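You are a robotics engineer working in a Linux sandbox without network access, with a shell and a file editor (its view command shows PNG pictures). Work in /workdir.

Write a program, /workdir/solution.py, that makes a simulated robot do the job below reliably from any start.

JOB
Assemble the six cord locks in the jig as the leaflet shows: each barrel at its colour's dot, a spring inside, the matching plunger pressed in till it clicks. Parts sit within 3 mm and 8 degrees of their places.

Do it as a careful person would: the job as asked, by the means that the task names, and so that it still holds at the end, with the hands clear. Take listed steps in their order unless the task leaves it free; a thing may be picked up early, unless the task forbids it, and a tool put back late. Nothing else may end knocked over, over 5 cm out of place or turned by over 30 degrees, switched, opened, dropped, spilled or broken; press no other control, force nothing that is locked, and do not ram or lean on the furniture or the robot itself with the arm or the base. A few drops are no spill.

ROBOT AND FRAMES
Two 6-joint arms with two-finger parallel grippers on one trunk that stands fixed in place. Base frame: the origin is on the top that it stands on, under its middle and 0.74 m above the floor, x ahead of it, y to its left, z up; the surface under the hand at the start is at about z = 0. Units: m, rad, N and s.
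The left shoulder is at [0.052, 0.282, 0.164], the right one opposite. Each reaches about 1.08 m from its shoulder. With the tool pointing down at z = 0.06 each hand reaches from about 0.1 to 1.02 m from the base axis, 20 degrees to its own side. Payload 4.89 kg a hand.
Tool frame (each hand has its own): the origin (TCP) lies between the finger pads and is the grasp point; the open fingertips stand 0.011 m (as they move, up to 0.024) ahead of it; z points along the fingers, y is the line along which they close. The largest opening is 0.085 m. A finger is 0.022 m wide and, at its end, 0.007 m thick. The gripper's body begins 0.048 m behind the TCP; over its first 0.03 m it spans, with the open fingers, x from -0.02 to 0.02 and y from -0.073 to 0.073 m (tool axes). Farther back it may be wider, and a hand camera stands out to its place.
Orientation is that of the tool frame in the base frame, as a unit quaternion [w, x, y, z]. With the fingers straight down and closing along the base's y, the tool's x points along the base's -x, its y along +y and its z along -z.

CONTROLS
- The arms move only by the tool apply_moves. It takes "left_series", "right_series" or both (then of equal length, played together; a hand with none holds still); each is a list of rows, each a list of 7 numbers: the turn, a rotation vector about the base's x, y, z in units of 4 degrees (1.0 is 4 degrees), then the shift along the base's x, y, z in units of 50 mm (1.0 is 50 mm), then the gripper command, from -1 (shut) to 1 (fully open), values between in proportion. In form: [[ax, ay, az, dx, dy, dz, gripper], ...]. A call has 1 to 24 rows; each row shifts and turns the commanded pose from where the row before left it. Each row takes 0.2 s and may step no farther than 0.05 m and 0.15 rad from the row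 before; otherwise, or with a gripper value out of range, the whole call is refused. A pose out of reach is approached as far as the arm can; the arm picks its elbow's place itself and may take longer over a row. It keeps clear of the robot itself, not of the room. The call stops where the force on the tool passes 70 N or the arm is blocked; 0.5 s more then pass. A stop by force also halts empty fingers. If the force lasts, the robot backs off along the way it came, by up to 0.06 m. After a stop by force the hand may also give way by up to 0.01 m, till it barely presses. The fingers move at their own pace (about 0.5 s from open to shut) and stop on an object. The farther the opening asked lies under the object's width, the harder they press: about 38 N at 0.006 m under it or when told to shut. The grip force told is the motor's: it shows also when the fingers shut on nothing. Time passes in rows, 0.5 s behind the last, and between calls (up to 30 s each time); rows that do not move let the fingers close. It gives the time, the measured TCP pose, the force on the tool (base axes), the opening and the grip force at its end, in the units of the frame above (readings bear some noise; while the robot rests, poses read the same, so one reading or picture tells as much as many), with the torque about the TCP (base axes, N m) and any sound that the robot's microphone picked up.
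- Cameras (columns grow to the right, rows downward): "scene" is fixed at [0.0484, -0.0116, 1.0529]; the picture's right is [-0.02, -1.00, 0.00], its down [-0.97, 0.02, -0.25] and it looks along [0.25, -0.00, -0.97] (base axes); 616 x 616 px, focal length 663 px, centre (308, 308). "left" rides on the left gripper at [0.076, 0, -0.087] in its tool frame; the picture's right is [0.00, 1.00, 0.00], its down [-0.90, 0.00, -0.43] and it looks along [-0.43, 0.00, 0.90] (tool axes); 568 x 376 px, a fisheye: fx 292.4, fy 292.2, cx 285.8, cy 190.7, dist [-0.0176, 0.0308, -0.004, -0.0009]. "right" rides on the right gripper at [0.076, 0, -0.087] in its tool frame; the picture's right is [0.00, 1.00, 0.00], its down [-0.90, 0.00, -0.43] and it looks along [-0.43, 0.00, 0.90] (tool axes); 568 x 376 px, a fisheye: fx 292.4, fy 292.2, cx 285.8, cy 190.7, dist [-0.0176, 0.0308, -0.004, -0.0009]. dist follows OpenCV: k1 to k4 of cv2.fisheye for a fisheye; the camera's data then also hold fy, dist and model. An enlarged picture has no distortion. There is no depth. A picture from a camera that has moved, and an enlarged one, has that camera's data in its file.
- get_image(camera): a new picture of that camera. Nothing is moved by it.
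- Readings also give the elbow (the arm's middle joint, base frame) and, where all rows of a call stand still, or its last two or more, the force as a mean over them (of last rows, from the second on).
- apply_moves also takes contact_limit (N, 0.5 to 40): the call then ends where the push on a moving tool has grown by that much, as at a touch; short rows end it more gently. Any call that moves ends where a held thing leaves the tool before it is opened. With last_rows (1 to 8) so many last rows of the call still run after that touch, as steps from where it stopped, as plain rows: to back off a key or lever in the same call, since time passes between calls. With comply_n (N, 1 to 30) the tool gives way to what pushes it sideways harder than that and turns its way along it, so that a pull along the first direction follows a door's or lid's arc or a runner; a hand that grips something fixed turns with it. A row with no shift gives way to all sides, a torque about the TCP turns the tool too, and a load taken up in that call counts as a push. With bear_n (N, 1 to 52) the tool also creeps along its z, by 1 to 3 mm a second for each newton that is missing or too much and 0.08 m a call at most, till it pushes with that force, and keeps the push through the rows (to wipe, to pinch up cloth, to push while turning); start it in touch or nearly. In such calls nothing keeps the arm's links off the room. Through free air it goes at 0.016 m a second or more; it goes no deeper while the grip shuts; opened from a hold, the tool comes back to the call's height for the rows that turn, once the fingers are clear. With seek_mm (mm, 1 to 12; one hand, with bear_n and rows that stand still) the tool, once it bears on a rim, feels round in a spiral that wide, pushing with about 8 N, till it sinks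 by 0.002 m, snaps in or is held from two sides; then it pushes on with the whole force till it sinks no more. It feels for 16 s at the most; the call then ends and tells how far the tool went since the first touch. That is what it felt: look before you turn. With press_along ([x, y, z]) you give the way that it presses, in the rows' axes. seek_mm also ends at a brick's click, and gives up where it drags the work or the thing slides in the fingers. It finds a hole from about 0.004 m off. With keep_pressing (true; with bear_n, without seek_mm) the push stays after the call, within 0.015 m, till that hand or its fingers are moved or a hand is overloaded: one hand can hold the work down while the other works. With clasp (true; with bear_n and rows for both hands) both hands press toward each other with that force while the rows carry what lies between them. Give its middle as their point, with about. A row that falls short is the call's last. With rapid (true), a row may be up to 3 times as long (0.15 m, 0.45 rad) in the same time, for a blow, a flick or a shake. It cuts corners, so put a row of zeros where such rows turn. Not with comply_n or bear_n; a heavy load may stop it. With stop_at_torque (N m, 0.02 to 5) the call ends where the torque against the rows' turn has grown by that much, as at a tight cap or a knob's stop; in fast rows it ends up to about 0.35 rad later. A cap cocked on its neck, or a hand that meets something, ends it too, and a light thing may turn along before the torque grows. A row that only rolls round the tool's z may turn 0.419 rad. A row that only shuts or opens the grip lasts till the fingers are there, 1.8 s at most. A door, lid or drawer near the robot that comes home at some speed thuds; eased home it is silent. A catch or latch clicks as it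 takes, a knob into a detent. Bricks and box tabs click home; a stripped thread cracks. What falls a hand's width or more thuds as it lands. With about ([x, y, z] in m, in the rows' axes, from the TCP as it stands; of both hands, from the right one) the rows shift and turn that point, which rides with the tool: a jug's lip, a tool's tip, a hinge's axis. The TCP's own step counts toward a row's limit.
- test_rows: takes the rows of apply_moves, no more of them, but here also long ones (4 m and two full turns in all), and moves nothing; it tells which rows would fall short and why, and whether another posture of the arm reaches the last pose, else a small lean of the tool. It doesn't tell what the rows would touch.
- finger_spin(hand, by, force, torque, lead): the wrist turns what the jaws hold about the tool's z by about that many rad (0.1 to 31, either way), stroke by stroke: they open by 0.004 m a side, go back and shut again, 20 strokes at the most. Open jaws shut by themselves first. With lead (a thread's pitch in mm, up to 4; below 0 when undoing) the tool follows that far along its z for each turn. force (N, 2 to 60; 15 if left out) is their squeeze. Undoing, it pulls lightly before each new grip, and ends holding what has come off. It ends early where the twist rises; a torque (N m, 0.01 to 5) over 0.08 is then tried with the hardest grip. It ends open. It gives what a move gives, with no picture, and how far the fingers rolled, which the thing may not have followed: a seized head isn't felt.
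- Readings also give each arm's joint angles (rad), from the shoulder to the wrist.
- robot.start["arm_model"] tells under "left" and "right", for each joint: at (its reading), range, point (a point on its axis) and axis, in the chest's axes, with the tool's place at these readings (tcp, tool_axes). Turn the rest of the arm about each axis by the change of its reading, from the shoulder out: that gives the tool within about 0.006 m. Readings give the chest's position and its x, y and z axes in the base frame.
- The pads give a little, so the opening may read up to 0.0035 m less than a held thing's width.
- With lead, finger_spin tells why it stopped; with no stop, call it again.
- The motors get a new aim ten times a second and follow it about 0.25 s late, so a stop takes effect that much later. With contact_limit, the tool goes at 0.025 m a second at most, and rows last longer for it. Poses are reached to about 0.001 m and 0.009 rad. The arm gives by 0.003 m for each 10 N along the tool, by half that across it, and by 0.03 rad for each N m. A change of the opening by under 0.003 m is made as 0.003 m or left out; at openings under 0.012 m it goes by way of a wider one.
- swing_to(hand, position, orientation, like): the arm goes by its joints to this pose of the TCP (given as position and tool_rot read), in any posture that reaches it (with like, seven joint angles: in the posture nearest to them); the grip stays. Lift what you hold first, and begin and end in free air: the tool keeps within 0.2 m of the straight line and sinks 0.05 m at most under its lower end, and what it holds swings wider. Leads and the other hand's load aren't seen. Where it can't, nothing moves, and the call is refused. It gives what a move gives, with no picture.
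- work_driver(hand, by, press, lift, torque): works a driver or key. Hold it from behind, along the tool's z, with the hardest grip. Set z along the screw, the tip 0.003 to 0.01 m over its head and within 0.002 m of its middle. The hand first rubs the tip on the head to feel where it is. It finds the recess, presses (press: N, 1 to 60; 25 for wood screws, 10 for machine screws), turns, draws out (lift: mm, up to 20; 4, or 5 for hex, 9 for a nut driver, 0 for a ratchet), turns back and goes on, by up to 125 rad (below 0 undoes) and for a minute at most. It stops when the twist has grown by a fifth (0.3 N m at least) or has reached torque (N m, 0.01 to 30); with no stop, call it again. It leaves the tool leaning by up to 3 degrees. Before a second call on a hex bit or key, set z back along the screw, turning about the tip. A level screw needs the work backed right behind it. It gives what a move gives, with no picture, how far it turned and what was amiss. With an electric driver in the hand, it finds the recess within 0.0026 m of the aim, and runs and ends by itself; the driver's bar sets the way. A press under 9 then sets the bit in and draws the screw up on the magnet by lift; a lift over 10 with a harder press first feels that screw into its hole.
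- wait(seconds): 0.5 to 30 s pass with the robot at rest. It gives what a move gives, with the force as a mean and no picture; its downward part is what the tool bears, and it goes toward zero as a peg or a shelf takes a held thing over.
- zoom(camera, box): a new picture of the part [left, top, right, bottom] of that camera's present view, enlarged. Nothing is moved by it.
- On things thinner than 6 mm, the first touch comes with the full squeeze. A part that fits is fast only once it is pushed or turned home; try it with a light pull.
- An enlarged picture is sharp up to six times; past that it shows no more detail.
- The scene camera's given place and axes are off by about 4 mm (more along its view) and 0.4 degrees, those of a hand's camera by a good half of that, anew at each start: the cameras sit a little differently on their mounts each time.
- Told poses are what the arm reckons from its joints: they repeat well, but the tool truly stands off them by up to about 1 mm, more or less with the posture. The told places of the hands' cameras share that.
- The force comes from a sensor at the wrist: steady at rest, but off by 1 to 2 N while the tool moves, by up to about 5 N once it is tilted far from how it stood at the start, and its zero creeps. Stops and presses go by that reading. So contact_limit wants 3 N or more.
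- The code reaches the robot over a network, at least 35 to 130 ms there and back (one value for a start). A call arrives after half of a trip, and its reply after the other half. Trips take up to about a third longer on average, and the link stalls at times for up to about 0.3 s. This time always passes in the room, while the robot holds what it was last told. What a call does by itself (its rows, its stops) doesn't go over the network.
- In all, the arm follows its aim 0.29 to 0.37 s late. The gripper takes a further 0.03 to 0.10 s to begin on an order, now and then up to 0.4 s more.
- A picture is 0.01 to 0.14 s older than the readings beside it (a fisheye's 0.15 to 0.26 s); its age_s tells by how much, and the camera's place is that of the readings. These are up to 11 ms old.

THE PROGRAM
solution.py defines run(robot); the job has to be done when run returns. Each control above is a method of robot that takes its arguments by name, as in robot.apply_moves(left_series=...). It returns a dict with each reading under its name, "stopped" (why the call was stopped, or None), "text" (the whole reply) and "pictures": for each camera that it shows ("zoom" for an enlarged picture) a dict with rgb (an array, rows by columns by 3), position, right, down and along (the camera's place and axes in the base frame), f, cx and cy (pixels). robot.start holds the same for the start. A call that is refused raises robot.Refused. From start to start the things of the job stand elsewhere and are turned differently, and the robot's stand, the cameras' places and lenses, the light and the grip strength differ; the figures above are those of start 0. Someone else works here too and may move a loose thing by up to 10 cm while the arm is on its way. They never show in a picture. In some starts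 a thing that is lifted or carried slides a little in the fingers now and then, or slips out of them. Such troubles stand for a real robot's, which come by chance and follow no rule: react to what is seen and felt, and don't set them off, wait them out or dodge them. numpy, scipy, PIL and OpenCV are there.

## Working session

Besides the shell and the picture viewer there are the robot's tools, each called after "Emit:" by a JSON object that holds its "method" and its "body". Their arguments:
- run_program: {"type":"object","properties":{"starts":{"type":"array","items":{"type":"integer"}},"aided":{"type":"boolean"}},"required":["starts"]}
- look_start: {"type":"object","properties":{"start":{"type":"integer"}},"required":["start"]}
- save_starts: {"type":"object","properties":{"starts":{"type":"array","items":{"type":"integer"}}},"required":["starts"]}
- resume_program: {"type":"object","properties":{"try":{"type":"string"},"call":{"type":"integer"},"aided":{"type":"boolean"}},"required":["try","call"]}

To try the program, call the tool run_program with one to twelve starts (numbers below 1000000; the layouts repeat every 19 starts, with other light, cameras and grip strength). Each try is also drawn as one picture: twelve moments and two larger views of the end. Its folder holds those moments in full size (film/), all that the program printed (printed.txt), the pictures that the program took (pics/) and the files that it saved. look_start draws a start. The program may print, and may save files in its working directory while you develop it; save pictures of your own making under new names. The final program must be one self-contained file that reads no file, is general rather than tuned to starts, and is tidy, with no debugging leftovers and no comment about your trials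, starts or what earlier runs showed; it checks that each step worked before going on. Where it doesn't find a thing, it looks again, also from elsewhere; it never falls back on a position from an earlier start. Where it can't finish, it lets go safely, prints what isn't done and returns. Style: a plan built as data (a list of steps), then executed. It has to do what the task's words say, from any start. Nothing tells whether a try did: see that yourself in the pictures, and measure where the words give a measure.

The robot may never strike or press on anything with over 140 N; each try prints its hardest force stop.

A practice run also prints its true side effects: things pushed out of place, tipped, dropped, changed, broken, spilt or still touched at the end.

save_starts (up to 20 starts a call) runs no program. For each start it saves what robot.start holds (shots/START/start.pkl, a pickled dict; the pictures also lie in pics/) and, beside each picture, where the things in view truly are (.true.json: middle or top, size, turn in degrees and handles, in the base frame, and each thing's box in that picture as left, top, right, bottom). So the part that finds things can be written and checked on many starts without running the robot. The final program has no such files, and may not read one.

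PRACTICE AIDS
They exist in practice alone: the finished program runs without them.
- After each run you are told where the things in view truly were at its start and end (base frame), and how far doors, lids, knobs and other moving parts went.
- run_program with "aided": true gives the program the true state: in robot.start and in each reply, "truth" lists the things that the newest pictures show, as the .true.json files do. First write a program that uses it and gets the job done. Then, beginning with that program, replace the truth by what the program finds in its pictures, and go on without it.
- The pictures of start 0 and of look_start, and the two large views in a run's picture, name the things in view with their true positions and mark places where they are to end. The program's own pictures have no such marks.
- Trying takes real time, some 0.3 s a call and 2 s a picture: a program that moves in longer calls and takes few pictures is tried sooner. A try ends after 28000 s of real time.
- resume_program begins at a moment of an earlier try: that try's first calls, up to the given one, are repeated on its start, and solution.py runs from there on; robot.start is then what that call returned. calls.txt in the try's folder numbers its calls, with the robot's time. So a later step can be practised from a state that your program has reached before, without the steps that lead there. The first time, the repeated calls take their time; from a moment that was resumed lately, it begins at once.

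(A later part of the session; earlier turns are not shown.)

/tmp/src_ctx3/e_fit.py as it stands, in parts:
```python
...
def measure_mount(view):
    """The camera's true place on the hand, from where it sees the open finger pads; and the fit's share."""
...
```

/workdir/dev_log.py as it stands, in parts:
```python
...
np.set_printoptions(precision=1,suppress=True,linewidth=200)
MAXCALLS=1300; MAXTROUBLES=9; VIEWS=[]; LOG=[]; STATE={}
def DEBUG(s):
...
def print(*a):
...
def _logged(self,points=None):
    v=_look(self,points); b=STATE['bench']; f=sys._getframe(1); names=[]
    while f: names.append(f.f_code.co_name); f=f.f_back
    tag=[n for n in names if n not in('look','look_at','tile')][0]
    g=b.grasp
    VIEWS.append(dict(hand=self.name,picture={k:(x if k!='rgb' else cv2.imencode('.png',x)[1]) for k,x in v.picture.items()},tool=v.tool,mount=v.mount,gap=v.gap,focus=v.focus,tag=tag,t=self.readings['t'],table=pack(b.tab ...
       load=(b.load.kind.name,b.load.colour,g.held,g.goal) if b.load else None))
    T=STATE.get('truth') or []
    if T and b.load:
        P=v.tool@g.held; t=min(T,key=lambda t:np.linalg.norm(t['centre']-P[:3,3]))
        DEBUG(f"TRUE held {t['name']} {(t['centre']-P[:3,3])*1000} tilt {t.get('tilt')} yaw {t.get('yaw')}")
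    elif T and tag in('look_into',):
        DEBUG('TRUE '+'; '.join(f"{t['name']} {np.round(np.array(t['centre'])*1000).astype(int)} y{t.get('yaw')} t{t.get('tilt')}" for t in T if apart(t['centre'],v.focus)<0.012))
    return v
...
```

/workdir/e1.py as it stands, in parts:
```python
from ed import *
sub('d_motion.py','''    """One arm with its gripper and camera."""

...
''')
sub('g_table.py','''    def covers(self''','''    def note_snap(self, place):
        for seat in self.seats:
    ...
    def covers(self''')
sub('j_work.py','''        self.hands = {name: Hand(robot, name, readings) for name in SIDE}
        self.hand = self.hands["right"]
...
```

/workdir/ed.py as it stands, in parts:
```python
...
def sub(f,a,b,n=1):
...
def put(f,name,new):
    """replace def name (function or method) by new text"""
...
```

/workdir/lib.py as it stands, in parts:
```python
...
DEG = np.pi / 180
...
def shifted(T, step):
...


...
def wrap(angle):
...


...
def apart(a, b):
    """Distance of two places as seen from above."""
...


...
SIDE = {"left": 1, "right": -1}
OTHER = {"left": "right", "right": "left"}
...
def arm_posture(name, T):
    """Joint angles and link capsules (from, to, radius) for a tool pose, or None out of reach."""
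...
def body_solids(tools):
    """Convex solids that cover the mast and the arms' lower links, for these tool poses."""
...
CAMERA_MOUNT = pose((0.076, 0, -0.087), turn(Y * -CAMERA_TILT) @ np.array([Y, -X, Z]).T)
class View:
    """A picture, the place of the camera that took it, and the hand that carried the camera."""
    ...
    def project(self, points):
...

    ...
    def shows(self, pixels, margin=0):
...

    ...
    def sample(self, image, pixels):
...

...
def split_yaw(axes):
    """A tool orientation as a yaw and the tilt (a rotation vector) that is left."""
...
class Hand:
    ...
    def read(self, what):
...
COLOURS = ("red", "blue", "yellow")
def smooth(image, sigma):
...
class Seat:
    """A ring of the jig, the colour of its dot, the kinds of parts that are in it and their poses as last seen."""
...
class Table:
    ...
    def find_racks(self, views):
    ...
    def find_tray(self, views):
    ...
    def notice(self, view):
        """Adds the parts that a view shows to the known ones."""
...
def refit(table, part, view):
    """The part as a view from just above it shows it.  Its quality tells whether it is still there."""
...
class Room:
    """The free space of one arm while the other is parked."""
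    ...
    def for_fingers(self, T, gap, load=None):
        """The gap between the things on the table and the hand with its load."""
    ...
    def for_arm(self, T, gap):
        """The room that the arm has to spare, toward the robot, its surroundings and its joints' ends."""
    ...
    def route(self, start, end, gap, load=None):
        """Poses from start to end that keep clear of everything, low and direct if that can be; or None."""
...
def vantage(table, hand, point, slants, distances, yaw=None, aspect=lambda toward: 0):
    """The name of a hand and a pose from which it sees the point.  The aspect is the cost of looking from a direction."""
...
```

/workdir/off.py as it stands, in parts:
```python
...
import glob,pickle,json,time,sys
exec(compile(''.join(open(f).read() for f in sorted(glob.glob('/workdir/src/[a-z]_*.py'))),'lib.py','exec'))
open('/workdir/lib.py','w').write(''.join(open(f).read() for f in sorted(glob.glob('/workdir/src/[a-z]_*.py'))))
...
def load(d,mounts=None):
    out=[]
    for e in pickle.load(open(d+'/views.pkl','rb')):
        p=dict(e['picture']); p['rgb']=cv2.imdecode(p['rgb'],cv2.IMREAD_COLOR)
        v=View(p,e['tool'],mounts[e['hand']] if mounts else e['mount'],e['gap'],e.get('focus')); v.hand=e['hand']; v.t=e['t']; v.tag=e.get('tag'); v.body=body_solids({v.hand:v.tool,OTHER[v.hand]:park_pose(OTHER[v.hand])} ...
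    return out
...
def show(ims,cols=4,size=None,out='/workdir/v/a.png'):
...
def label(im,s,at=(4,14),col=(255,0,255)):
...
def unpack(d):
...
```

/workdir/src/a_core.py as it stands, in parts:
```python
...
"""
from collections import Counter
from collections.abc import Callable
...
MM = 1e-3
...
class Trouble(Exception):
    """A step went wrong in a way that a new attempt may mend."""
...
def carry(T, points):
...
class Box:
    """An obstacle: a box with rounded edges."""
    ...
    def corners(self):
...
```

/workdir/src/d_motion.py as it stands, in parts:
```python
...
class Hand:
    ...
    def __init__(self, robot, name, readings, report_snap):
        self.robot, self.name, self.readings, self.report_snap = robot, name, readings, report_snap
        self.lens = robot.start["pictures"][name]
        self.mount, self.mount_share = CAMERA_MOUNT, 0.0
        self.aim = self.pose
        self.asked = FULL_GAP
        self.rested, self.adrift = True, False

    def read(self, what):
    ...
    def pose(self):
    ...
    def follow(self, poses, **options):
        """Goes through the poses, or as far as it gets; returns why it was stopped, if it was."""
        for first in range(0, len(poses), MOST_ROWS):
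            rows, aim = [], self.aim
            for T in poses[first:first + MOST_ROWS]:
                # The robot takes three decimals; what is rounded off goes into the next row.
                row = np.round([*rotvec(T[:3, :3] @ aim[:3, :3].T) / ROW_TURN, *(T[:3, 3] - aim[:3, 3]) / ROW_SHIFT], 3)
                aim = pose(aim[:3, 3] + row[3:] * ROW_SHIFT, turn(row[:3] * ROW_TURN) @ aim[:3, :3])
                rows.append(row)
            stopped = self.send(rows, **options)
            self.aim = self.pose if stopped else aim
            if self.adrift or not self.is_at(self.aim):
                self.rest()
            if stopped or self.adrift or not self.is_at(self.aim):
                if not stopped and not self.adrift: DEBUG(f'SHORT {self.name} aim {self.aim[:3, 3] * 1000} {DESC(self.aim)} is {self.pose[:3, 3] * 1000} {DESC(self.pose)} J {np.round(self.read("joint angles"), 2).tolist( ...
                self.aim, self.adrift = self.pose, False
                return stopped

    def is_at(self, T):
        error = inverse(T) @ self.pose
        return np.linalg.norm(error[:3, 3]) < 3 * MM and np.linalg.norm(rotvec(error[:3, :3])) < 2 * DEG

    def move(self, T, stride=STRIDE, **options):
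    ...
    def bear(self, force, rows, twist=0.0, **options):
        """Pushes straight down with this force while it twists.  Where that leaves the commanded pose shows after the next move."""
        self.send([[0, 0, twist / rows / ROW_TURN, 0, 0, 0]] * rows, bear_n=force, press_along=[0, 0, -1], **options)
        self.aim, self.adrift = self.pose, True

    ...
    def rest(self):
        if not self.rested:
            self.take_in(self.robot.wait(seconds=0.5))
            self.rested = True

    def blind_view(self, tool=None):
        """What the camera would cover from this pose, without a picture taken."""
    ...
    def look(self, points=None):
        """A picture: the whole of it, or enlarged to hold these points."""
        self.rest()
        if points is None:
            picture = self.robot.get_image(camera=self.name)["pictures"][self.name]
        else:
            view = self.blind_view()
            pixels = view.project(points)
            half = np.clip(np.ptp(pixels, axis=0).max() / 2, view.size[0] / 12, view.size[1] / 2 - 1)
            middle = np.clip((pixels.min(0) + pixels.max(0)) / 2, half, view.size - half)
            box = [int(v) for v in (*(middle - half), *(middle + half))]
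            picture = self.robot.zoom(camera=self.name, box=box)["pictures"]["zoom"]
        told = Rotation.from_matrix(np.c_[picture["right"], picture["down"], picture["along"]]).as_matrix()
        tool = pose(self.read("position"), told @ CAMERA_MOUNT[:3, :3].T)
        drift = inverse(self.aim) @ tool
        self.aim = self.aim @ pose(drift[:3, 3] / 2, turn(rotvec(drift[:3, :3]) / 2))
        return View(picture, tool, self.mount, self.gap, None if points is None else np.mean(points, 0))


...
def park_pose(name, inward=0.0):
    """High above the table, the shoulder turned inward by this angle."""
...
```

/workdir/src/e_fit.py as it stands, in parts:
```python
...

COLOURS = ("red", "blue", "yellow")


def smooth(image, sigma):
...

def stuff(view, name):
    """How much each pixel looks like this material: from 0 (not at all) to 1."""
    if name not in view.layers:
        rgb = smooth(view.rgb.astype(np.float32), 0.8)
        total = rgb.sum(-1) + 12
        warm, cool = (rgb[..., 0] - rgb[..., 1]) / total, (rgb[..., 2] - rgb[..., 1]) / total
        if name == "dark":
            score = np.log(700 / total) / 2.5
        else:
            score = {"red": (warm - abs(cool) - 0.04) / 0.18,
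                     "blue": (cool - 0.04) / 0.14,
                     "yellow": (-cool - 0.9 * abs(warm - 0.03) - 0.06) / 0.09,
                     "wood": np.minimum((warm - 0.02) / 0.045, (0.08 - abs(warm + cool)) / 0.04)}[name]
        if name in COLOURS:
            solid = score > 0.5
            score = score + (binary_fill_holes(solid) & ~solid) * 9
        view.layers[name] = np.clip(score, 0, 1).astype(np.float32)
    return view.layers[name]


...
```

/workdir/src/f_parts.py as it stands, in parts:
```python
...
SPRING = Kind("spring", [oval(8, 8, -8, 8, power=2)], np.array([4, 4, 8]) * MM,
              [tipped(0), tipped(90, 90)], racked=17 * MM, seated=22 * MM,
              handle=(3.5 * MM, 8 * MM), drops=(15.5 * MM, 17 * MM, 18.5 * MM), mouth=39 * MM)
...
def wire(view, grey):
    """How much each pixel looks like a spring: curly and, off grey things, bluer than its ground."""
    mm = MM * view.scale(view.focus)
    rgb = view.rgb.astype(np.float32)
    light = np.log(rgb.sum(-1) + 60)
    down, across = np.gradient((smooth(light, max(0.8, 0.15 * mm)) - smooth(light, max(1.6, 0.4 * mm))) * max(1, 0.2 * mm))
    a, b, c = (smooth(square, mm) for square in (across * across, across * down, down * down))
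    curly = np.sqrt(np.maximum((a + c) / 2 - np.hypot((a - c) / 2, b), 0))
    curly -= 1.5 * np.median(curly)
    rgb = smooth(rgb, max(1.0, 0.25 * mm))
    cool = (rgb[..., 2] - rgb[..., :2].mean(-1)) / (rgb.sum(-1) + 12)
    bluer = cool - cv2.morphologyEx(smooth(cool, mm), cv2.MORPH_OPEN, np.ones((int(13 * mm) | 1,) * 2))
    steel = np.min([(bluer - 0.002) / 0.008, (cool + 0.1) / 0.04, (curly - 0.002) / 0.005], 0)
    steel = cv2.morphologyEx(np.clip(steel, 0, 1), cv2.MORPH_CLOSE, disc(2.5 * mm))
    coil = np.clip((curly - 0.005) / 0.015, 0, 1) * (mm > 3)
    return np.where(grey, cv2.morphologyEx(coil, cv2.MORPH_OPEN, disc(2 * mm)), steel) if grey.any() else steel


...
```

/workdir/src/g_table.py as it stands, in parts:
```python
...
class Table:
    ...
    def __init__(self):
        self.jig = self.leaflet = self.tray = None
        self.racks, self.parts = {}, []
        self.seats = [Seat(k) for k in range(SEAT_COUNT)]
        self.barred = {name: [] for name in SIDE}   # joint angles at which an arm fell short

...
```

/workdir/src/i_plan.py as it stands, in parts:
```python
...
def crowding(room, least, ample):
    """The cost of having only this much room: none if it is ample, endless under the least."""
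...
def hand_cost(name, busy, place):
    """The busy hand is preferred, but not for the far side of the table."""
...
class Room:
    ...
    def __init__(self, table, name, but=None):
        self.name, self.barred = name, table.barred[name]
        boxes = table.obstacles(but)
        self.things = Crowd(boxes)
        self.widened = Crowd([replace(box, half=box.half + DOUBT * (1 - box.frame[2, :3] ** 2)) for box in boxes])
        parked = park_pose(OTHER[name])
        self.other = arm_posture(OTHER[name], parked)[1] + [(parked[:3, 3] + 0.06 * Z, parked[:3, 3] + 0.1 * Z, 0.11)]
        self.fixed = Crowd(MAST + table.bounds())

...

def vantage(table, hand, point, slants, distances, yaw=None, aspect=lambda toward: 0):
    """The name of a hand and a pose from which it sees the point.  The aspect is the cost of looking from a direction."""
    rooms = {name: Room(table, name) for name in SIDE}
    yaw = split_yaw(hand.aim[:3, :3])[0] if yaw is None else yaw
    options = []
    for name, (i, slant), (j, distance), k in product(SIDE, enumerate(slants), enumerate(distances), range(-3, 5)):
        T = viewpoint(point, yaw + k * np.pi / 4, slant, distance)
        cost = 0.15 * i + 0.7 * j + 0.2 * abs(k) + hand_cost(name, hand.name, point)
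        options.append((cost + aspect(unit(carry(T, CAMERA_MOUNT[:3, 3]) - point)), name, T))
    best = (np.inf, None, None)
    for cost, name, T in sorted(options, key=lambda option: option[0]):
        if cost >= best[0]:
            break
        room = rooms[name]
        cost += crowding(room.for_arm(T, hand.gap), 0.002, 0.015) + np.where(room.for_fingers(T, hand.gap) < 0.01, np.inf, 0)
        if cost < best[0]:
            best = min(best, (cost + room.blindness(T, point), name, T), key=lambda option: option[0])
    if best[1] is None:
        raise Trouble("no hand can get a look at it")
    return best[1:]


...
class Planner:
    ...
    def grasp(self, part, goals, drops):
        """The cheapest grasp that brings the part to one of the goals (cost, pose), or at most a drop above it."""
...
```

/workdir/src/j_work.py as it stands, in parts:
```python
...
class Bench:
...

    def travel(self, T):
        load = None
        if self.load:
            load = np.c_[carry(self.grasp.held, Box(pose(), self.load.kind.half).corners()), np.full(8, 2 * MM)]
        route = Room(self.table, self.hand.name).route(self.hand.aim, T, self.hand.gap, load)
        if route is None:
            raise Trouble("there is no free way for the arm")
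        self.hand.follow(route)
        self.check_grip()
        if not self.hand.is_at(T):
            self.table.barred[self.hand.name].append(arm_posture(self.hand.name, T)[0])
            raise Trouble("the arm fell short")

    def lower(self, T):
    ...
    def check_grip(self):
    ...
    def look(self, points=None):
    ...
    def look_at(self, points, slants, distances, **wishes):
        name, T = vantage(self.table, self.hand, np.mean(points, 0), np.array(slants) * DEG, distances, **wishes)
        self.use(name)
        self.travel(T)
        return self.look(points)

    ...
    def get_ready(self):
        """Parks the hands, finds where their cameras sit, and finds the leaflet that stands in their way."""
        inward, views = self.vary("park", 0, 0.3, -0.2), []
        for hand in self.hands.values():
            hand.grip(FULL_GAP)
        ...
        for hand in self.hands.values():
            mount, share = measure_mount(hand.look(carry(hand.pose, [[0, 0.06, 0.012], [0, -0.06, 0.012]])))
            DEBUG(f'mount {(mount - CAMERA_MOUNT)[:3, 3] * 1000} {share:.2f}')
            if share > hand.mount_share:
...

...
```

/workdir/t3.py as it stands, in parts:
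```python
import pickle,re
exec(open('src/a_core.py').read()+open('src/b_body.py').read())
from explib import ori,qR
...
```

Emit:
{"method": "save_starts", "body": {"starts": [1040,1041,1042,1043,1044,1045,1046,1047,1048,1049,1050,1051,1052,1053,1054,1055,1056,1057,1058,1059]}}

```text
shots/1040: start.pkl, pics/000_scene.true.json, pics/000_right.true.json, pics/000_left.true.json
shots/1041: start.pkl, pics/000_scene.true.json, pics/000_right.true.json, pics/000_left.true.json
shots/1042: start.pkl, pics/000_scene.true.json, pics/000_right.true.json, pics/000_left.true.json
shots/1043: start.pkl, pics/000_scene.true.json, pics/000_right.true.json, pics/000_left.true.json
shots/1044: start.pkl, pics/000_scene.true.json, pics/000_right.true.json, pics/000_left.true.json
shots/1045: start.pkl, pics/000_scene.true.json, pics/000_right.true.json, pics/000_left.true.json
shots/1046: start.pkl, pics/000_scene.true.json, pics/000_right.true.json, pics/000_left.true.json
shots/1047: start.pkl, pics/000_scene.true.json, pics/000_right.true.json, pics/000_left.true.json
shots/1048: start.pkl, pics/000_scene.true.json, pics/000_right.true.json, pics/000_left.true.json
shots/1049: start.pkl, pics/000_scene.true.json, pics/000_right.true.json, pics/000_left.true.json
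shots/1050: start.pkl, pics/000_scene.true.json, pics/000_right.true.json, pics/000_left.true.json
shots/1051: start.pkl, pics/000_scene.true.json, pics/000_right.true.json, pics/000_left.true.json
shots/1052: start.pkl, pics/000_scene.true.json, pics/000_right.true.json, pics/000_left.true.json
shots/1053: start.pkl, pics/000_scene.true.json, pics/000_right.true.json, pics/000_left.true.json
shots/1054: start.pkl, pics/000_scene.true.json, pics/000_right.true.json, pics/000_left.true.json
shots/1055: start.pkl, pics/000_scene.true.json, pics/000_right.true.json, pics/000_left.true.json
shots/1056: start.pkl, pics/000_scene.true.json, pics/000_right.true.json, pics/000_left.true.json
shots/1057: start.pkl, pics/000_scene.true.json, pics/000_right.true.json, pics/000_left.true.json
shots/1058: start.pkl, pics/000_scene.true.json, pics/000_right.true.json, pics/000_left.true.json
shots/1059: start.pkl, pics/000_scene.true.json, pics/000_right.true.json, pics/000_left.true.json
```

Emit:
{"method": "save_starts", "body": {"starts": [1060,1061,1062,1063,1064,1065,1066,1067,1068,1069,1070,1071,1072,1073,1074,1075,1076,1077,1078,1079]}}

```text
shots/1060: start.pkl, pics/000_scene.true.json, pics/000_right.true.json, pics/000_left.true.json
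shots/1061: start.pkl, pics/000_scene.true.json, pics/000_right.true.json, pics/000_left.true.json
shots/1062: start.pkl, pics/000_scene.true.json, pics/000_right.true.json, pics/000_left.true.json
shots/1063: start.pkl, pics/000_scene.true.json, pics/000_right.true.json, pics/000_left.true.json
shots/1064: start.pkl, pics/000_scene.true.json, pics/000_right.true.json, pics/000_left.true.json
shots/1065: start.pkl, pics/000_scene.true.json, pics/000_right.true.json, pics/000_left.true.json
shots/1066: start.pkl, pics/000_scene.true.json, pics/000_right.true.json, pics/000_left.true.json
shots/1067: start.pkl, pics/000_scene.true.json, pics/000_right.true.json, pics/000_left.true.json
shots/1068: start.pkl, pics/000_scene.true.json, pics/000_right.true.json, pics/000_left.true.json
shots/1069: start.pkl, pics/000_scene.true.json, pics/000_right.true.json, pics/000_left.true.json
shots/1070: start.pkl, pics/000_scene.true.json, pics/000_right.true.json, pics/000_left.true.json
shots/1071: start.pkl, pics/000_scene.true.json, pics/000_right.true.json, pics/000_left.true.json
shots/1072: start.pkl, pics/000_scene.true.json, pics/000_right.true.json, pics/000_left.true.json
shots/1073: start.pkl, pics/000_scene.true.json, pics/000_right.true.json, pics/000_left.true.json
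shots/1074: start.pkl, pics/000_scene.true.json, pics/000_right.true.json, pics/000_left.true.json
shots/1075: start.pkl, pics/000_scene.true.json, pics/000_right.true.json, pics/000_left.true.json
shots/1076: start.pkl, pics/000_scene.true.json, pics/000_right.true.json, pics/000_left.true.json
shots/1077: start.pkl, pics/000_scene.true.json, pics/000_right.true.json, pics/000_left.true.json
shots/1078: start.pkl, pics/000_scene.true.json, pics/000_right.true.json, pics/000_left.true.json
shots/1079: start.pkl, pics/000_scene.true.json, pics/000_right.true.json, pics/000_left.true.json
```

```bash
cd /workdir && cat > t26.py <<'E'
exec(open('off.py').read())
def stats(rgb):
    f=rgb.astype(np.float32); g=f.mean(-1); mid=(g>70)&(f.max(-1)<250)
    c=np.median(np.log((f[mid][:,[0,2]]+1)/(f[mid][:,1:2]+1)),0)
    noise=1.48*np.median(abs(g-smooth(g,1.2))[mid])
    # sharpness: ratio of fine to coarse gradient at the strongest edges of the fingers
    a=np.hypot(*np.gradient(smooth(g,0.6))); b=np.hypot(*np.gradient(smooth(g,2.5))); m=b>np.percentile(b,98.5)
    return [*c,np.median(g[mid]),np.mean(f.max(-1)>=254),noise,np.percentile(a[m],85)/np.percentile(b[m],85),np.median(g[330:370,230:340]), np.percentile(g[20:-20,60:-60],0.5)]
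R=[];N=[]
for d in sorted(glob.glob('shots/*')):
    for h in SIDE:
        R.append(stats(cv2.imread(f'{d}/pics/000_{h}.png')[...,::-1])); N.append(f'{d}/pics/000_{h}.png')
R=np.array(R); print(len(R),'R B level sat noise sharp body black'); print(np.percentile(R,(0,2,10,50,90,98,100),axis=0).round(2))
pick=[*np.argsort(R[:,0]-R[:,1])[[0,1,-1,-2]],*np.argsort(R[:,2])[[0,1,-1]],np.argmax(R[:,3]),*np.argsort(R[:,4])[[-1,-2]],*np.argsort(R[:,5])[[0,1]]]
show([label(cv2.imread(N[k])[...,::-1].copy(),N[k].split('/')[1]+N[k][-9:-4]+str(R[k,:6].round(2))) for k in pick],4,size=380)
E
python3 t26.py
```

```text
198 R B level sat noise sharp body black
[[ -0.12  -0.2  105.67   0.     0.59   1.88  27.     3.33]
 [ -0.07  -0.17 113.88   0.     0.67   2.01  67.05   5.33]
 [ -0.02  -0.14 126.9    0.     0.73   2.14  79.23   7.23]
 [  0.02  -0.08 159.67   0.     1.17   2.49 124.5   11.67]
 [  0.06  -0.03 184.3    0.06   2.     2.85 166.43  16.67]
 [  0.1    0.   197.37   0.18   2.26   3.08 197.12  20.43]
 [  0.14   0.04 206.     0.42   2.47   3.24 225.33  25.33]]
```

View /workdir/v/a.png

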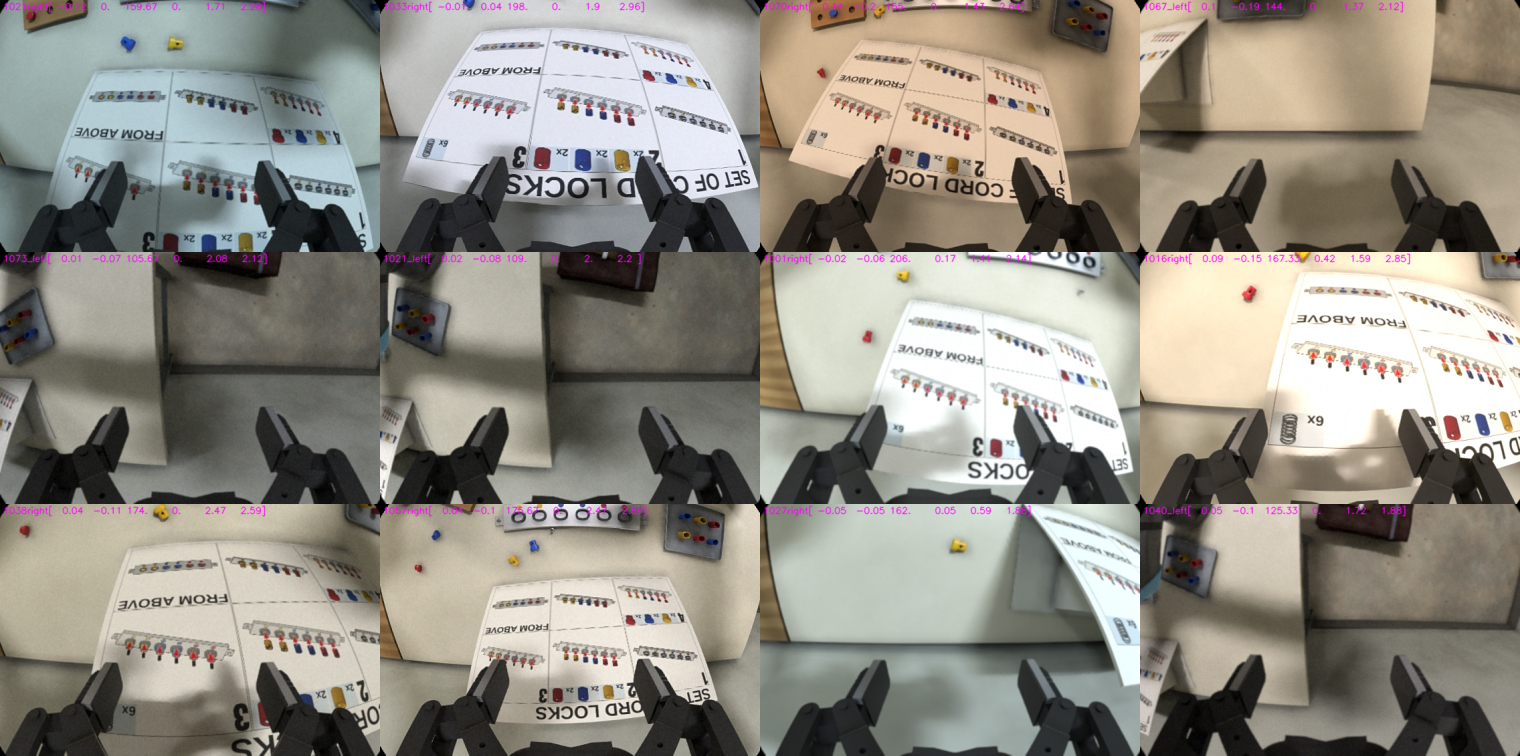

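```bash
cd /workdir && cat > /tmp/e8.py <<'E'
exec(open('/workdir/ed.py').read())
sub('d_motion.py','''        self.mount, self.mount_share = CAMERA_MOUNT, 0.0
''','''        self.mount, self.mount_share, self.gains = CAMERA_MOUNT, 0.0, np.ones(3, np.float32)
''')
sub('d_motion.py','''        return View(picture, tool, self.mount, self.gap, None if''','''        picture = dict(picture, rgb=picture["rgb"] * self.gains)
        return View(picture, tool, self.mount, self.gap, None if''')
sub('e_fit.py','''COLOURS = ("red", "blue", "yellow")
''','''COLOURS = ("red", "blue", "yellow")
TABLE_TINT = np.array([1.04, 1.0, 0.915])
''')
sub('e_fit.py','''def stuff(view, name):''','''def white_balance(view):
    """The gains that undo a camera's colour cast, from a view of the table."""
    pixels = view.project(np.array(list(product(np.arange(0.15, 0.45, 0.01), np.arange(-0.6, 0.6, 0.01), [0]))))
    rgb = view.sample(view.rgb, pixels[view.shows(pixels)]) + 1
    gains = TABLE_TINT / np.median(rgb / rgb[:, 1:2], 0)
    return gains / gains.mean()


def stuff(view, name):''')
sub('j_work.py','''        """Parks the hands, finds where their cameras sit, and finds the leaflet that stands in their way."""''','''        """Parks the hands, calibrates their cameras, and finds the leaflet that stands in their way."""''')
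sub('j_work.py','''            mount, share = measure_mount(''','''            hand.gains *= white_balance(hand.look())
            mount, share = measure_mount(''')
sub('j_work.py',"DEBUG(f'mount {","DEBUG(f'gains {hand.gains * 100} mount {")
sub('j_work.py','''        self.hand.follow(route)
        self.check_grip()
''','''        if not self.hand.follow(route) and not self.hand.is_at(T) and np.linalg.norm((T - self.hand.aim)[:3, 3]) < 0.01:
            self.hand.move(T)
        self.check_grip()
''')
for f in ('e_fit.py','f_parts.py','h_close.py'):
    s=open('/workdir/src/'+f).read(); open('/workdir/src/'+f,'w').write(s.replace('view.rgb.astype(np.float32)','view.rgb'))
s=open('/workdir/dev_log.py').read(); open('/workdir/dev_log.py','w').write(s.replace("cv2.imencode('.png',x)","cv2.imencode('.png',np.clip(x+.5,0,255).astype(np.uint8))").replace('MAXTROUBLES=9','MAXTROUBLES=14').replace("DEBUG(f'SHORT","DEBUG(f'SHORT"))
sub('d_motion.py',''' {STATE["text"][:420]}')''',''' ')''')
s=open('/workdir/off.py').read()
s=s.replace("p['rgb']=cv2.imdecode(p['rgb'],cv2.IMREAD_COLOR)\n        v=View","p['rgb']=cv2.imdecode(p['rgb'],cv2.IMREAD_COLOR).astype(np.float32)\n        v=View")
s+='''
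def mk(e,gains=1):
    p=dict(e['picture']); p['rgb']=(cv2.imdecode(p['rgb'],cv2.IMREAD_COLOR)*gains).astype(np.float32); v=View(p,e['tool'],e['mount'],e['gap'],e['focus']); v.hand=e['hand']
    v.body=body_solids({e['hand']:v.tool,OTHER[e['hand']]:park_pose(OTHER[e['hand']])}); return v
def entries(run): return pickle.load(open(f'/workdir/runs/{run}/views.pkl','rb'))
'''
open('/workdir/off.py','w').write(s)
E
python3 /tmp/e8.py; grep -n "rgb" src/f_parts.py | head -5; cat > t27.py <<'E'
exec(open('off.py').read())
def DEBUG(s): pass
for d in sorted(glob.glob('runs/032_*')+glob.glob('runs/029_*'))[int(sys.argv[1])::2]:
    E=entries(d[5:]); G={e['hand']:white_balance(mk(e)) for e in (E[1],E[3])}; out=[]
    for use in (0,1):
        V=[mk(e,G[e['hand']] if use else 1) for e in E[4:14]]; tb=unpack(E[16]['table']); tb.parts=[]; tb.racks={}; tb.tray=None; tb.seats=[Seat(s.index,s.colour) for s in tb.seats]
        tb.find_racks(V); tb.find_tray(V)
        for v in V: tb.notice(v)
        c=Counter(p.kind.name[0] for p in tb.parts); out.append(f"b{c['b']} s{c['s']} p{c['p']} sure{sum(p.sure for p in tb.parts)} qs{np.mean([p.quality for p in tb.parts if p.kind is SPRING]):.2f} qc{np.mean([p.quality for p in tb.parts if p.kind is not SPRING]):.2f} r{len(tb.racks)} t{int(tb.tray is not None)}")
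    print(d[-2:],G['left'].round(2),G['right'].round(2),' -> '.join(out),flush=True)
E
(python3 t27.py 0 & python3 t27.py 1; wait)
```

```text
85:    rgb = view.rgb
86:    light = np.log(rgb.sum(-1) + 60)
91:    rgb = smooth(rgb, max(1.0, 0.25 * mm))
92:    cool = (rgb[..., 2] - rgb[..., :2].mean(-1)) / (rgb.sum(-1) + 12)
49 [1. 1. 1.] [1.03 1.   0.97] b6 s6 p6 sure15 qs0.86 qc0.82 r2 t1 -> b6 s6 p6 sure14 qs0.86 qc0.81 r2 t1
48 [0.97 0.99 1.04] [1.02 0.99 0.98] b6 s6 p6 sure14 qs0.77 qc0.82 r2 t1 -> b6 s6 p6 sure14 qs0.77 qc0.82 r2 t1
51 [1.03 0.99 0.99] [1.05 0.98 0.97] b6 s5 p6 sure10 qs0.72 qc0.75 r2 t1 -> b6 s5 p6 sure10 qs0.72 qc0.72 r2 t1
50 [1.01 0.99 1.  ] [1.05 0.98 0.97] b6 s6 p6 sure13 qs0.82 qc0.80 r2 t1 -> b6 s6 p6 sure13 qs0.82 qc0.79 r2 t1
54 [1.01 0.99 1.  ] [0.98 0.99 1.03] b6 s6 p6 sure13 qs0.76 qc0.76 r2 t1 -> b6 s6 p6 sure12 qs0.77 qc0.75 r2 t1
52 [0.99 0.99 1.01] [1.03 0.99 0.98] b6 s6 p6 sure11 qs0.80 qc0.75 r2 t1 -> b6 s6 p6 sure11 qs0.81 qc0.73 r2 t1
56 [1.02 0.99 0.99] [0.96 1.   1.04] b6 s6 p6 sure11 qs0.72 qc0.77 r2 t1 -> b6 s6 p6 sure11 qs0.75 qc0.77 r2 t1
55 [0.99 1.01 1.  ] [1.02 0.99 0.99] b6 s6 p6 sure14 qs0.89 qc0.80 r2 t1 -> b6 s6 p6 sure16 qs0.89 qc0.80 r2 t1
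78 [1.02 1.   0.98] [1.02 0.99 0.99] b6 s6 p6 sure14 qs0.83 qc0.77 r2 t1 -> b6 s6 p6 sure13 qs0.83 qc0.76 r2 t1
76 [0.96 0.99 1.05] [0.96 0.99 1.06] b6 s6 p6 sure13 qs0.81 qc0.75 r2 t1 -> b6 s6 p6 sure13 qs0.81 qc0.77 r2 t1
84 [1.01 0.99 1.  ] [1.   0.99 1.01] b6 s6 p6 sure11 qs0.77 qc0.73 r2 t1 -> b6 s6 p6 sure10 qs0.77 qc0.73 r2 t1
82 [0.85 1.01 1.14] [1.03 0.99 0.98] b4 s5 p6 sure9 qs0.78 qc0.74 r2 t1 -> b6 s6 p6 sure12 qs0.81 qc0.73 r2 t1
90 [0.94 0.98 1.08] [0.98 0.98 1.03] b6 s5 p6 sure10 qs0.78 qc0.75 r2 t1 -> b6 s6 p6 sure11 qs0.77 qc0.74 r2 t1
87 [1.05 0.98 0.97] [1.08 0.98 0.94] b6 s6 p6 sure14 qs0.83 qc0.83 r2 t1 -> b6 s6 p6 sure13 qs0.82 qc0.81 r2 t1
93 [0.97 0.99 1.04] [0.95 1.   1.05] b6 s6 p6 sure16 qs0.87 qc0.80 r2 t1 -> b6 s6 p6 sure16 qs0.87 qc0.82 r2 t1
91 [1.02 1.   0.97] [1.01 1.   0.99] b6 s6 p6 sure14 qs0.83 qc0.81 r2 t1 -> b6 s6 p6 sure14 qs0.83 qc0.81 r2 t1
```

```bash
cd /workdir && cat > t28.py <<'E'
exec(open('off.py').read())
def DEBUG(s): pass
D=[(entries(d[5:])) for d in sorted(glob.glob('runs/032_*'))[::2]+sorted(glob.glob('runs/029_*'))[1::3]]
D=[(E[:17],[e for e in E if e['tag']=='reach_for'][:18]) for E in D]
for r,b in [[(0,0),(-.04,.04),(.04,-.04),(-.08,.08)],[(-.04,0),(0,-.04),(.04,.04),(-.04,-.04)]][int(sys.argv[1])]:
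    Q={c:[] for c in (*COLOURS,'steel')}; F={c:[] for c in Q}; racks=0
    for E,RF in D:
        G={e['hand']:white_balance(mk(e))*np.array([1+r,1,1+b]) for e in (E[1],E[3])}
        V=[mk(e,G[e['hand']]) for e in E[4:14]]; tb=unpack(E[16]['table']); tb.parts=[]; keep=tb.racks; tb.racks={}; tb.seats=[Seat(s.index,s.colour) for s in tb.seats]
        tb.find_racks(V); racks+=len(tb.racks); tb.racks=keep
        for v in V: tb.notice(v)
        for p in tb.parts: Q[p.colour].append(p.quality)
        for e in RF:
            tb=unpack(e['table']); p=min(tb.parts,key=lambda p:apart(p.place,e['focus'])); F[p.colour].append(refit(tb,p,mk(e,G[e['hand']])).quality)
    print(r,b,'racks',racks,' '.join(f"{c} n{len(Q[c])} {np.mean(Q[c]):.2f}/{np.percentile(Q[c],10):.2f} F{np.mean(F[c]):.2f}/{np.percentile(F[c],10):.2f}" for c in Q),flush=True)
E
(python3 t28.py 0 & python3 t28.py 1; wait)
```

```text
-0.04 0 racks 14 red n28 0.79/0.68 F0.99/0.98 blue n28 0.81/0.68 F0.96/0.93 yellow n28 0.78/0.66 F0.99/0.98 steel n42 0.82/0.71 F0.93/0.87
0 0 racks 14 red n28 0.82/0.70 F0.99/0.99 blue n28 0.80/0.68 F0.96/0.93 yellow n28 0.70/0.60 F0.97/0.94 steel n42 0.81/0.71 F0.93/0.87
0 -0.04 racks 14 red n28 0.82/0.69 F0.99/0.99 blue n28 0.78/0.68 F0.95/0.92 yellow n28 0.74/0.63 F0.98/0.97 steel n42 0.81/0.71 F0.92/0.87
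-0.04 0.04 racks 14 red n28 0.78/0.69 F0.98/0.97 blue n28 0.84/0.71 F0.97/0.95 yellow n28 0.75/0.62 F0.98/0.96 steel n42 0.82/0.73 F0.93/0.87
0.04 0.04 racks 14 red n28 0.83/0.73 F0.99/0.99 blue n28 0.83/0.71 F0.96/0.95 yellow n26 0.59/0.44 F0.93/0.88 steel n42 0.82/0.71 F0.93/0.87
0.04 -0.04 racks 14 red n28 0.84/0.71 F1.00/0.99 blue n28 0.77/0.68 F0.95/0.92 yellow n28 0.65/0.55 F0.96/0.92 steel n42 0.80/0.71 F0.92/0.87
-0.04 -0.04 racks 14 red n28 0.80/0.68 F0.99/0.97 blue n28 0.78/0.68 F0.95/0.93 yellow n28 0.81/0.71 F0.99/0.99 steel n42 0.81/0.71 F0.92/0.87
-0.08 0.08 racks 14 red n28 0.74/0.63 F0.97/0.93 blue n28 0.86/0.73 F0.97/0.97 yellow n28 0.77/0.65 F0.98/0.97 steel n42 0.83/0.73 F0.93/0.87
```

```bash
cd /workdir && sed -i 's/TABLE_TINT = np.array(\[1.04, 1.0, 0.915\])/TABLE_TINT = np.array([1.0, 1.0, 0.91])/' src/e_fit.py && cat > t29.py <<'E'
exec(open('off.py').read())
class H: pass
def DESC(T):
    y,t=split_yaw(T[:3,:3]); return f"{wrap(y)/DEG:.0f}/{t[1]/DEG:.0f}"
for run,k in (('032_start90',35),('032_start78',17)):
    E=entries(run); e=E[k]; tb=unpack(E[k+1]['table']); p=min(tb.parts,key=lambda p:apart(p.place,E[k+1]['focus']))
    h=H(); h.name=e['hand']; h.aim=e['tool']; h.gap=e['gap']
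    n,T=vantage(tb,h,p.place,np.array([25,-25,12,35,-35,0])*DEG,[0.21,0.27,0.35,0.45])
    r=Room(tb,n); print(run,e['hand'],DESC(e['tool']),E[k+1]['tag'],p,p.place,'->',n,T[:3,3],DESC(T),'arm',round(r.for_arm(T,h.gap),4),round(r.for_arm(T,0.085),4),arm_posture(n,T)[0])
    for g in (h.gap,0.085):
        t0=time.time(); R=r.route(park_pose(n) if n!=h.name else h.aim,T,g); print(g,R is not None,f'{time.time()-t0:.1f}s', round(r.for_fingers(T,g),4))
    print([round(r.for_arm(shifted(T,z*Z),0.085),3) for z in np.arange(0,0.35,0.04)])
E
python3 t29.py
```

```text
032_start90 right 91/13 inspect yellow barrel [0.207 0.4   0.017] -> left [0.22  0.388 0.137] 136/-22 arm 0.0126 -0.0083 [-0.185 -0.689  2.535  1.614  1.879  2.233]
0.0233 True 0.0s 0.01
0.085 False 7.6s 0.01
[np.float64(-0.008), np.float64(0.001), np.float64(0.012), 0.027, 0.027, 0.027, 0.027, 0.027, 0.027]
032_start78 right 90/13 inspect yellow barrel [0.219 0.426 0.017] -> left [0.231 0.413 0.137] 135/-22 arm 0.0194 -0.0028 [-0.285 -0.682  2.544  1.67   1.906  2.104]
0.0231 True 0.0s 0.01
0.085 False 7.1s 0.01
[np.float64(-0.003), np.float64(0.009), np.float64(0.02), 0.027, 0.027, 0.027, 0.027, 0.027, 0.027]
```

```bash
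cd /workdir && cat > /tmp/e9.py <<'E'
exec(open('/workdir/ed.py').read())
s=open('/workdir/src/d_motion.py').read()
a=s.index('            self.aim = self.pose if stopped else aim'); b=s.index('    def is_at')
s=s[:a]+'''            if stopped or self.adrift or not self.is_at(aim):
                self.rest()
            astray = stopped or not self.is_at(aim)
            if astray and not stopped and not self.adrift: DEBUG(f'SHORT {self.name} aim {aim[:3, 3] * 1000} {DESC(aim)} is {self.pose[:3, 3] * 1000} {DESC(self.pose)} J {np.round(self.read("joint angles"), 2).tolist()}')
            self.aim = self.pose if astray or self.adrift else aim
            self.adrift = "contact_limit" in options and bool(stopped or self.adrift)
            if astray:
                return stopped

'''+s[b:]
s=s.replace('''        self.rested, self.adrift = True, False
''','''        self.rested = True
        self.adrift = False     # after a push, the commanded pose is not known till the next free move
''').replace('''Pushes straight down with this force while it twists.  Where that leaves the commanded pose shows after the next move.''','Pushes straight down with this force while it twists.')
open('/workdir/src/d_motion.py','w').write(s)
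sub('i_plan.py','''def vantage(table, hand, point, slants, distances, yaw=None, aspect=lambda toward: 0):''','''def vantage(table, hands, busy, point, slants, distances, yaw=None, aspect=lambda toward: 0):''')
sub('i_plan.py','split_yaw(hand.aim[:3, :3])[0] if yaw','split_yaw(hands[busy].aim[:3, :3])[0] if yaw')
sub('i_plan.py','hand_cost(name, hand.name, point)','hand_cost(name, busy, point)')
sub('i_plan.py','''        room = rooms[name]
        cost += crowding(room.for_arm(T, hand.gap), 0.002, 0.015) + np.where(room.for_fingers(T, hand.gap) < 0.01, np.inf, 0)
        if cost < best[0]:
''','''        room, gap = rooms[name], hands[name].gap
        cost += crowding(room.for_arm(T, gap), 0.002, 0.015)
        if cost < best[0] and room.for_fingers(T, gap) >= 0.01:
''')
sub('j_work.py','vantage(self.table, self.hand, np.mean','vantage(self.table, self.hands, self.hand.name, np.mean')
sub('i_plan.py','''        self.name, self.barred = name, table.barred[name]
''','''        self.name = name
        self.barred = [joints for joints in table.barred[name] if np.linalg.norm(joints - arm_posture(name, park_pose(name))[0]) > 0.4]
''')
sub('g_table.py','''self.barred = {name: [] for name in SIDE}   # joint angles at which an arm fell short''','''self.barred = {name: deque(maxlen=4) for name in SIDE}      # joint angles that an arm did not get to''')
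sub('a_core.py','from collections import Counter','from collections import Counter, deque')
put('j_work.py','travel','''
    def travel(self, T):
        hand, load = self.hand, None
        if self.load:
            load = np.c_[carry(self.grasp.held, Box(pose(), self.load.kind.half).corners()), np.full(8, 2 * MM)]
        route = Room(self.table, hand.name).route(hand.aim, T, hand.gap, load)
        if route and not hand.follow(route) and not hand.is_at(T) and np.linalg.norm((T - hand.aim)[:3, 3]) < 0.01:
            hand.move(T)
        self.check_grip()
        if not hand.is_at(T):
            self.table.barred[hand.name].append(arm_posture(hand.name, T)[0])
            raise Trouble("the arm fell short" if route else "there is no free way for the arm")
''')
E
python3 /tmp/e9.py; sed -n '/def follow/,/def is_at/p' src/d_motion.py | cut -c1-150; ./build.sh dev_log.py && python3 -c "import ast;ast.parse(open('solution.py').read())"
```

```text
    def follow(self, poses, **options):
        """Goes through the poses, or as far as it gets; returns why it was stopped, if it was."""
        for first in range(0, len(poses), MOST_ROWS):
            rows, aim = [], self.aim
            for T in poses[first:first + MOST_ROWS]:
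                # The robot takes three decimals; what is rounded off goes into the next row.
                row = np.round([*rotvec(T[:3, :3] @ aim[:3, :3].T) / ROW_TURN, *(T[:3, 3] - aim[:3, 3]) / ROW_SHIFT], 3)
                aim = pose(aim[:3, 3] + row[3:] * ROW_SHIFT, turn(row[:3] * ROW_TURN) @ aim[:3, :3])
                rows.append(row)
            stopped = self.send(rows, **options)
            if stopped or self.adrift or not self.is_at(aim):
                self.rest()
            astray = stopped or not self.is_at(aim)
            if astray and not stopped and not self.adrift: DEBUG(f'SHORT {self.name} aim {aim[:3, 3] * 1000} {DESC(aim)} is {self.pose[:3, 3] * 1000} 
            self.aim = self.pose if astray or self.adrift else aim
            self.adrift = "contact_limit" in options and bool(stopped or self.adrift)
            if astray:
                return stopped

    def is_at(self, T):
```

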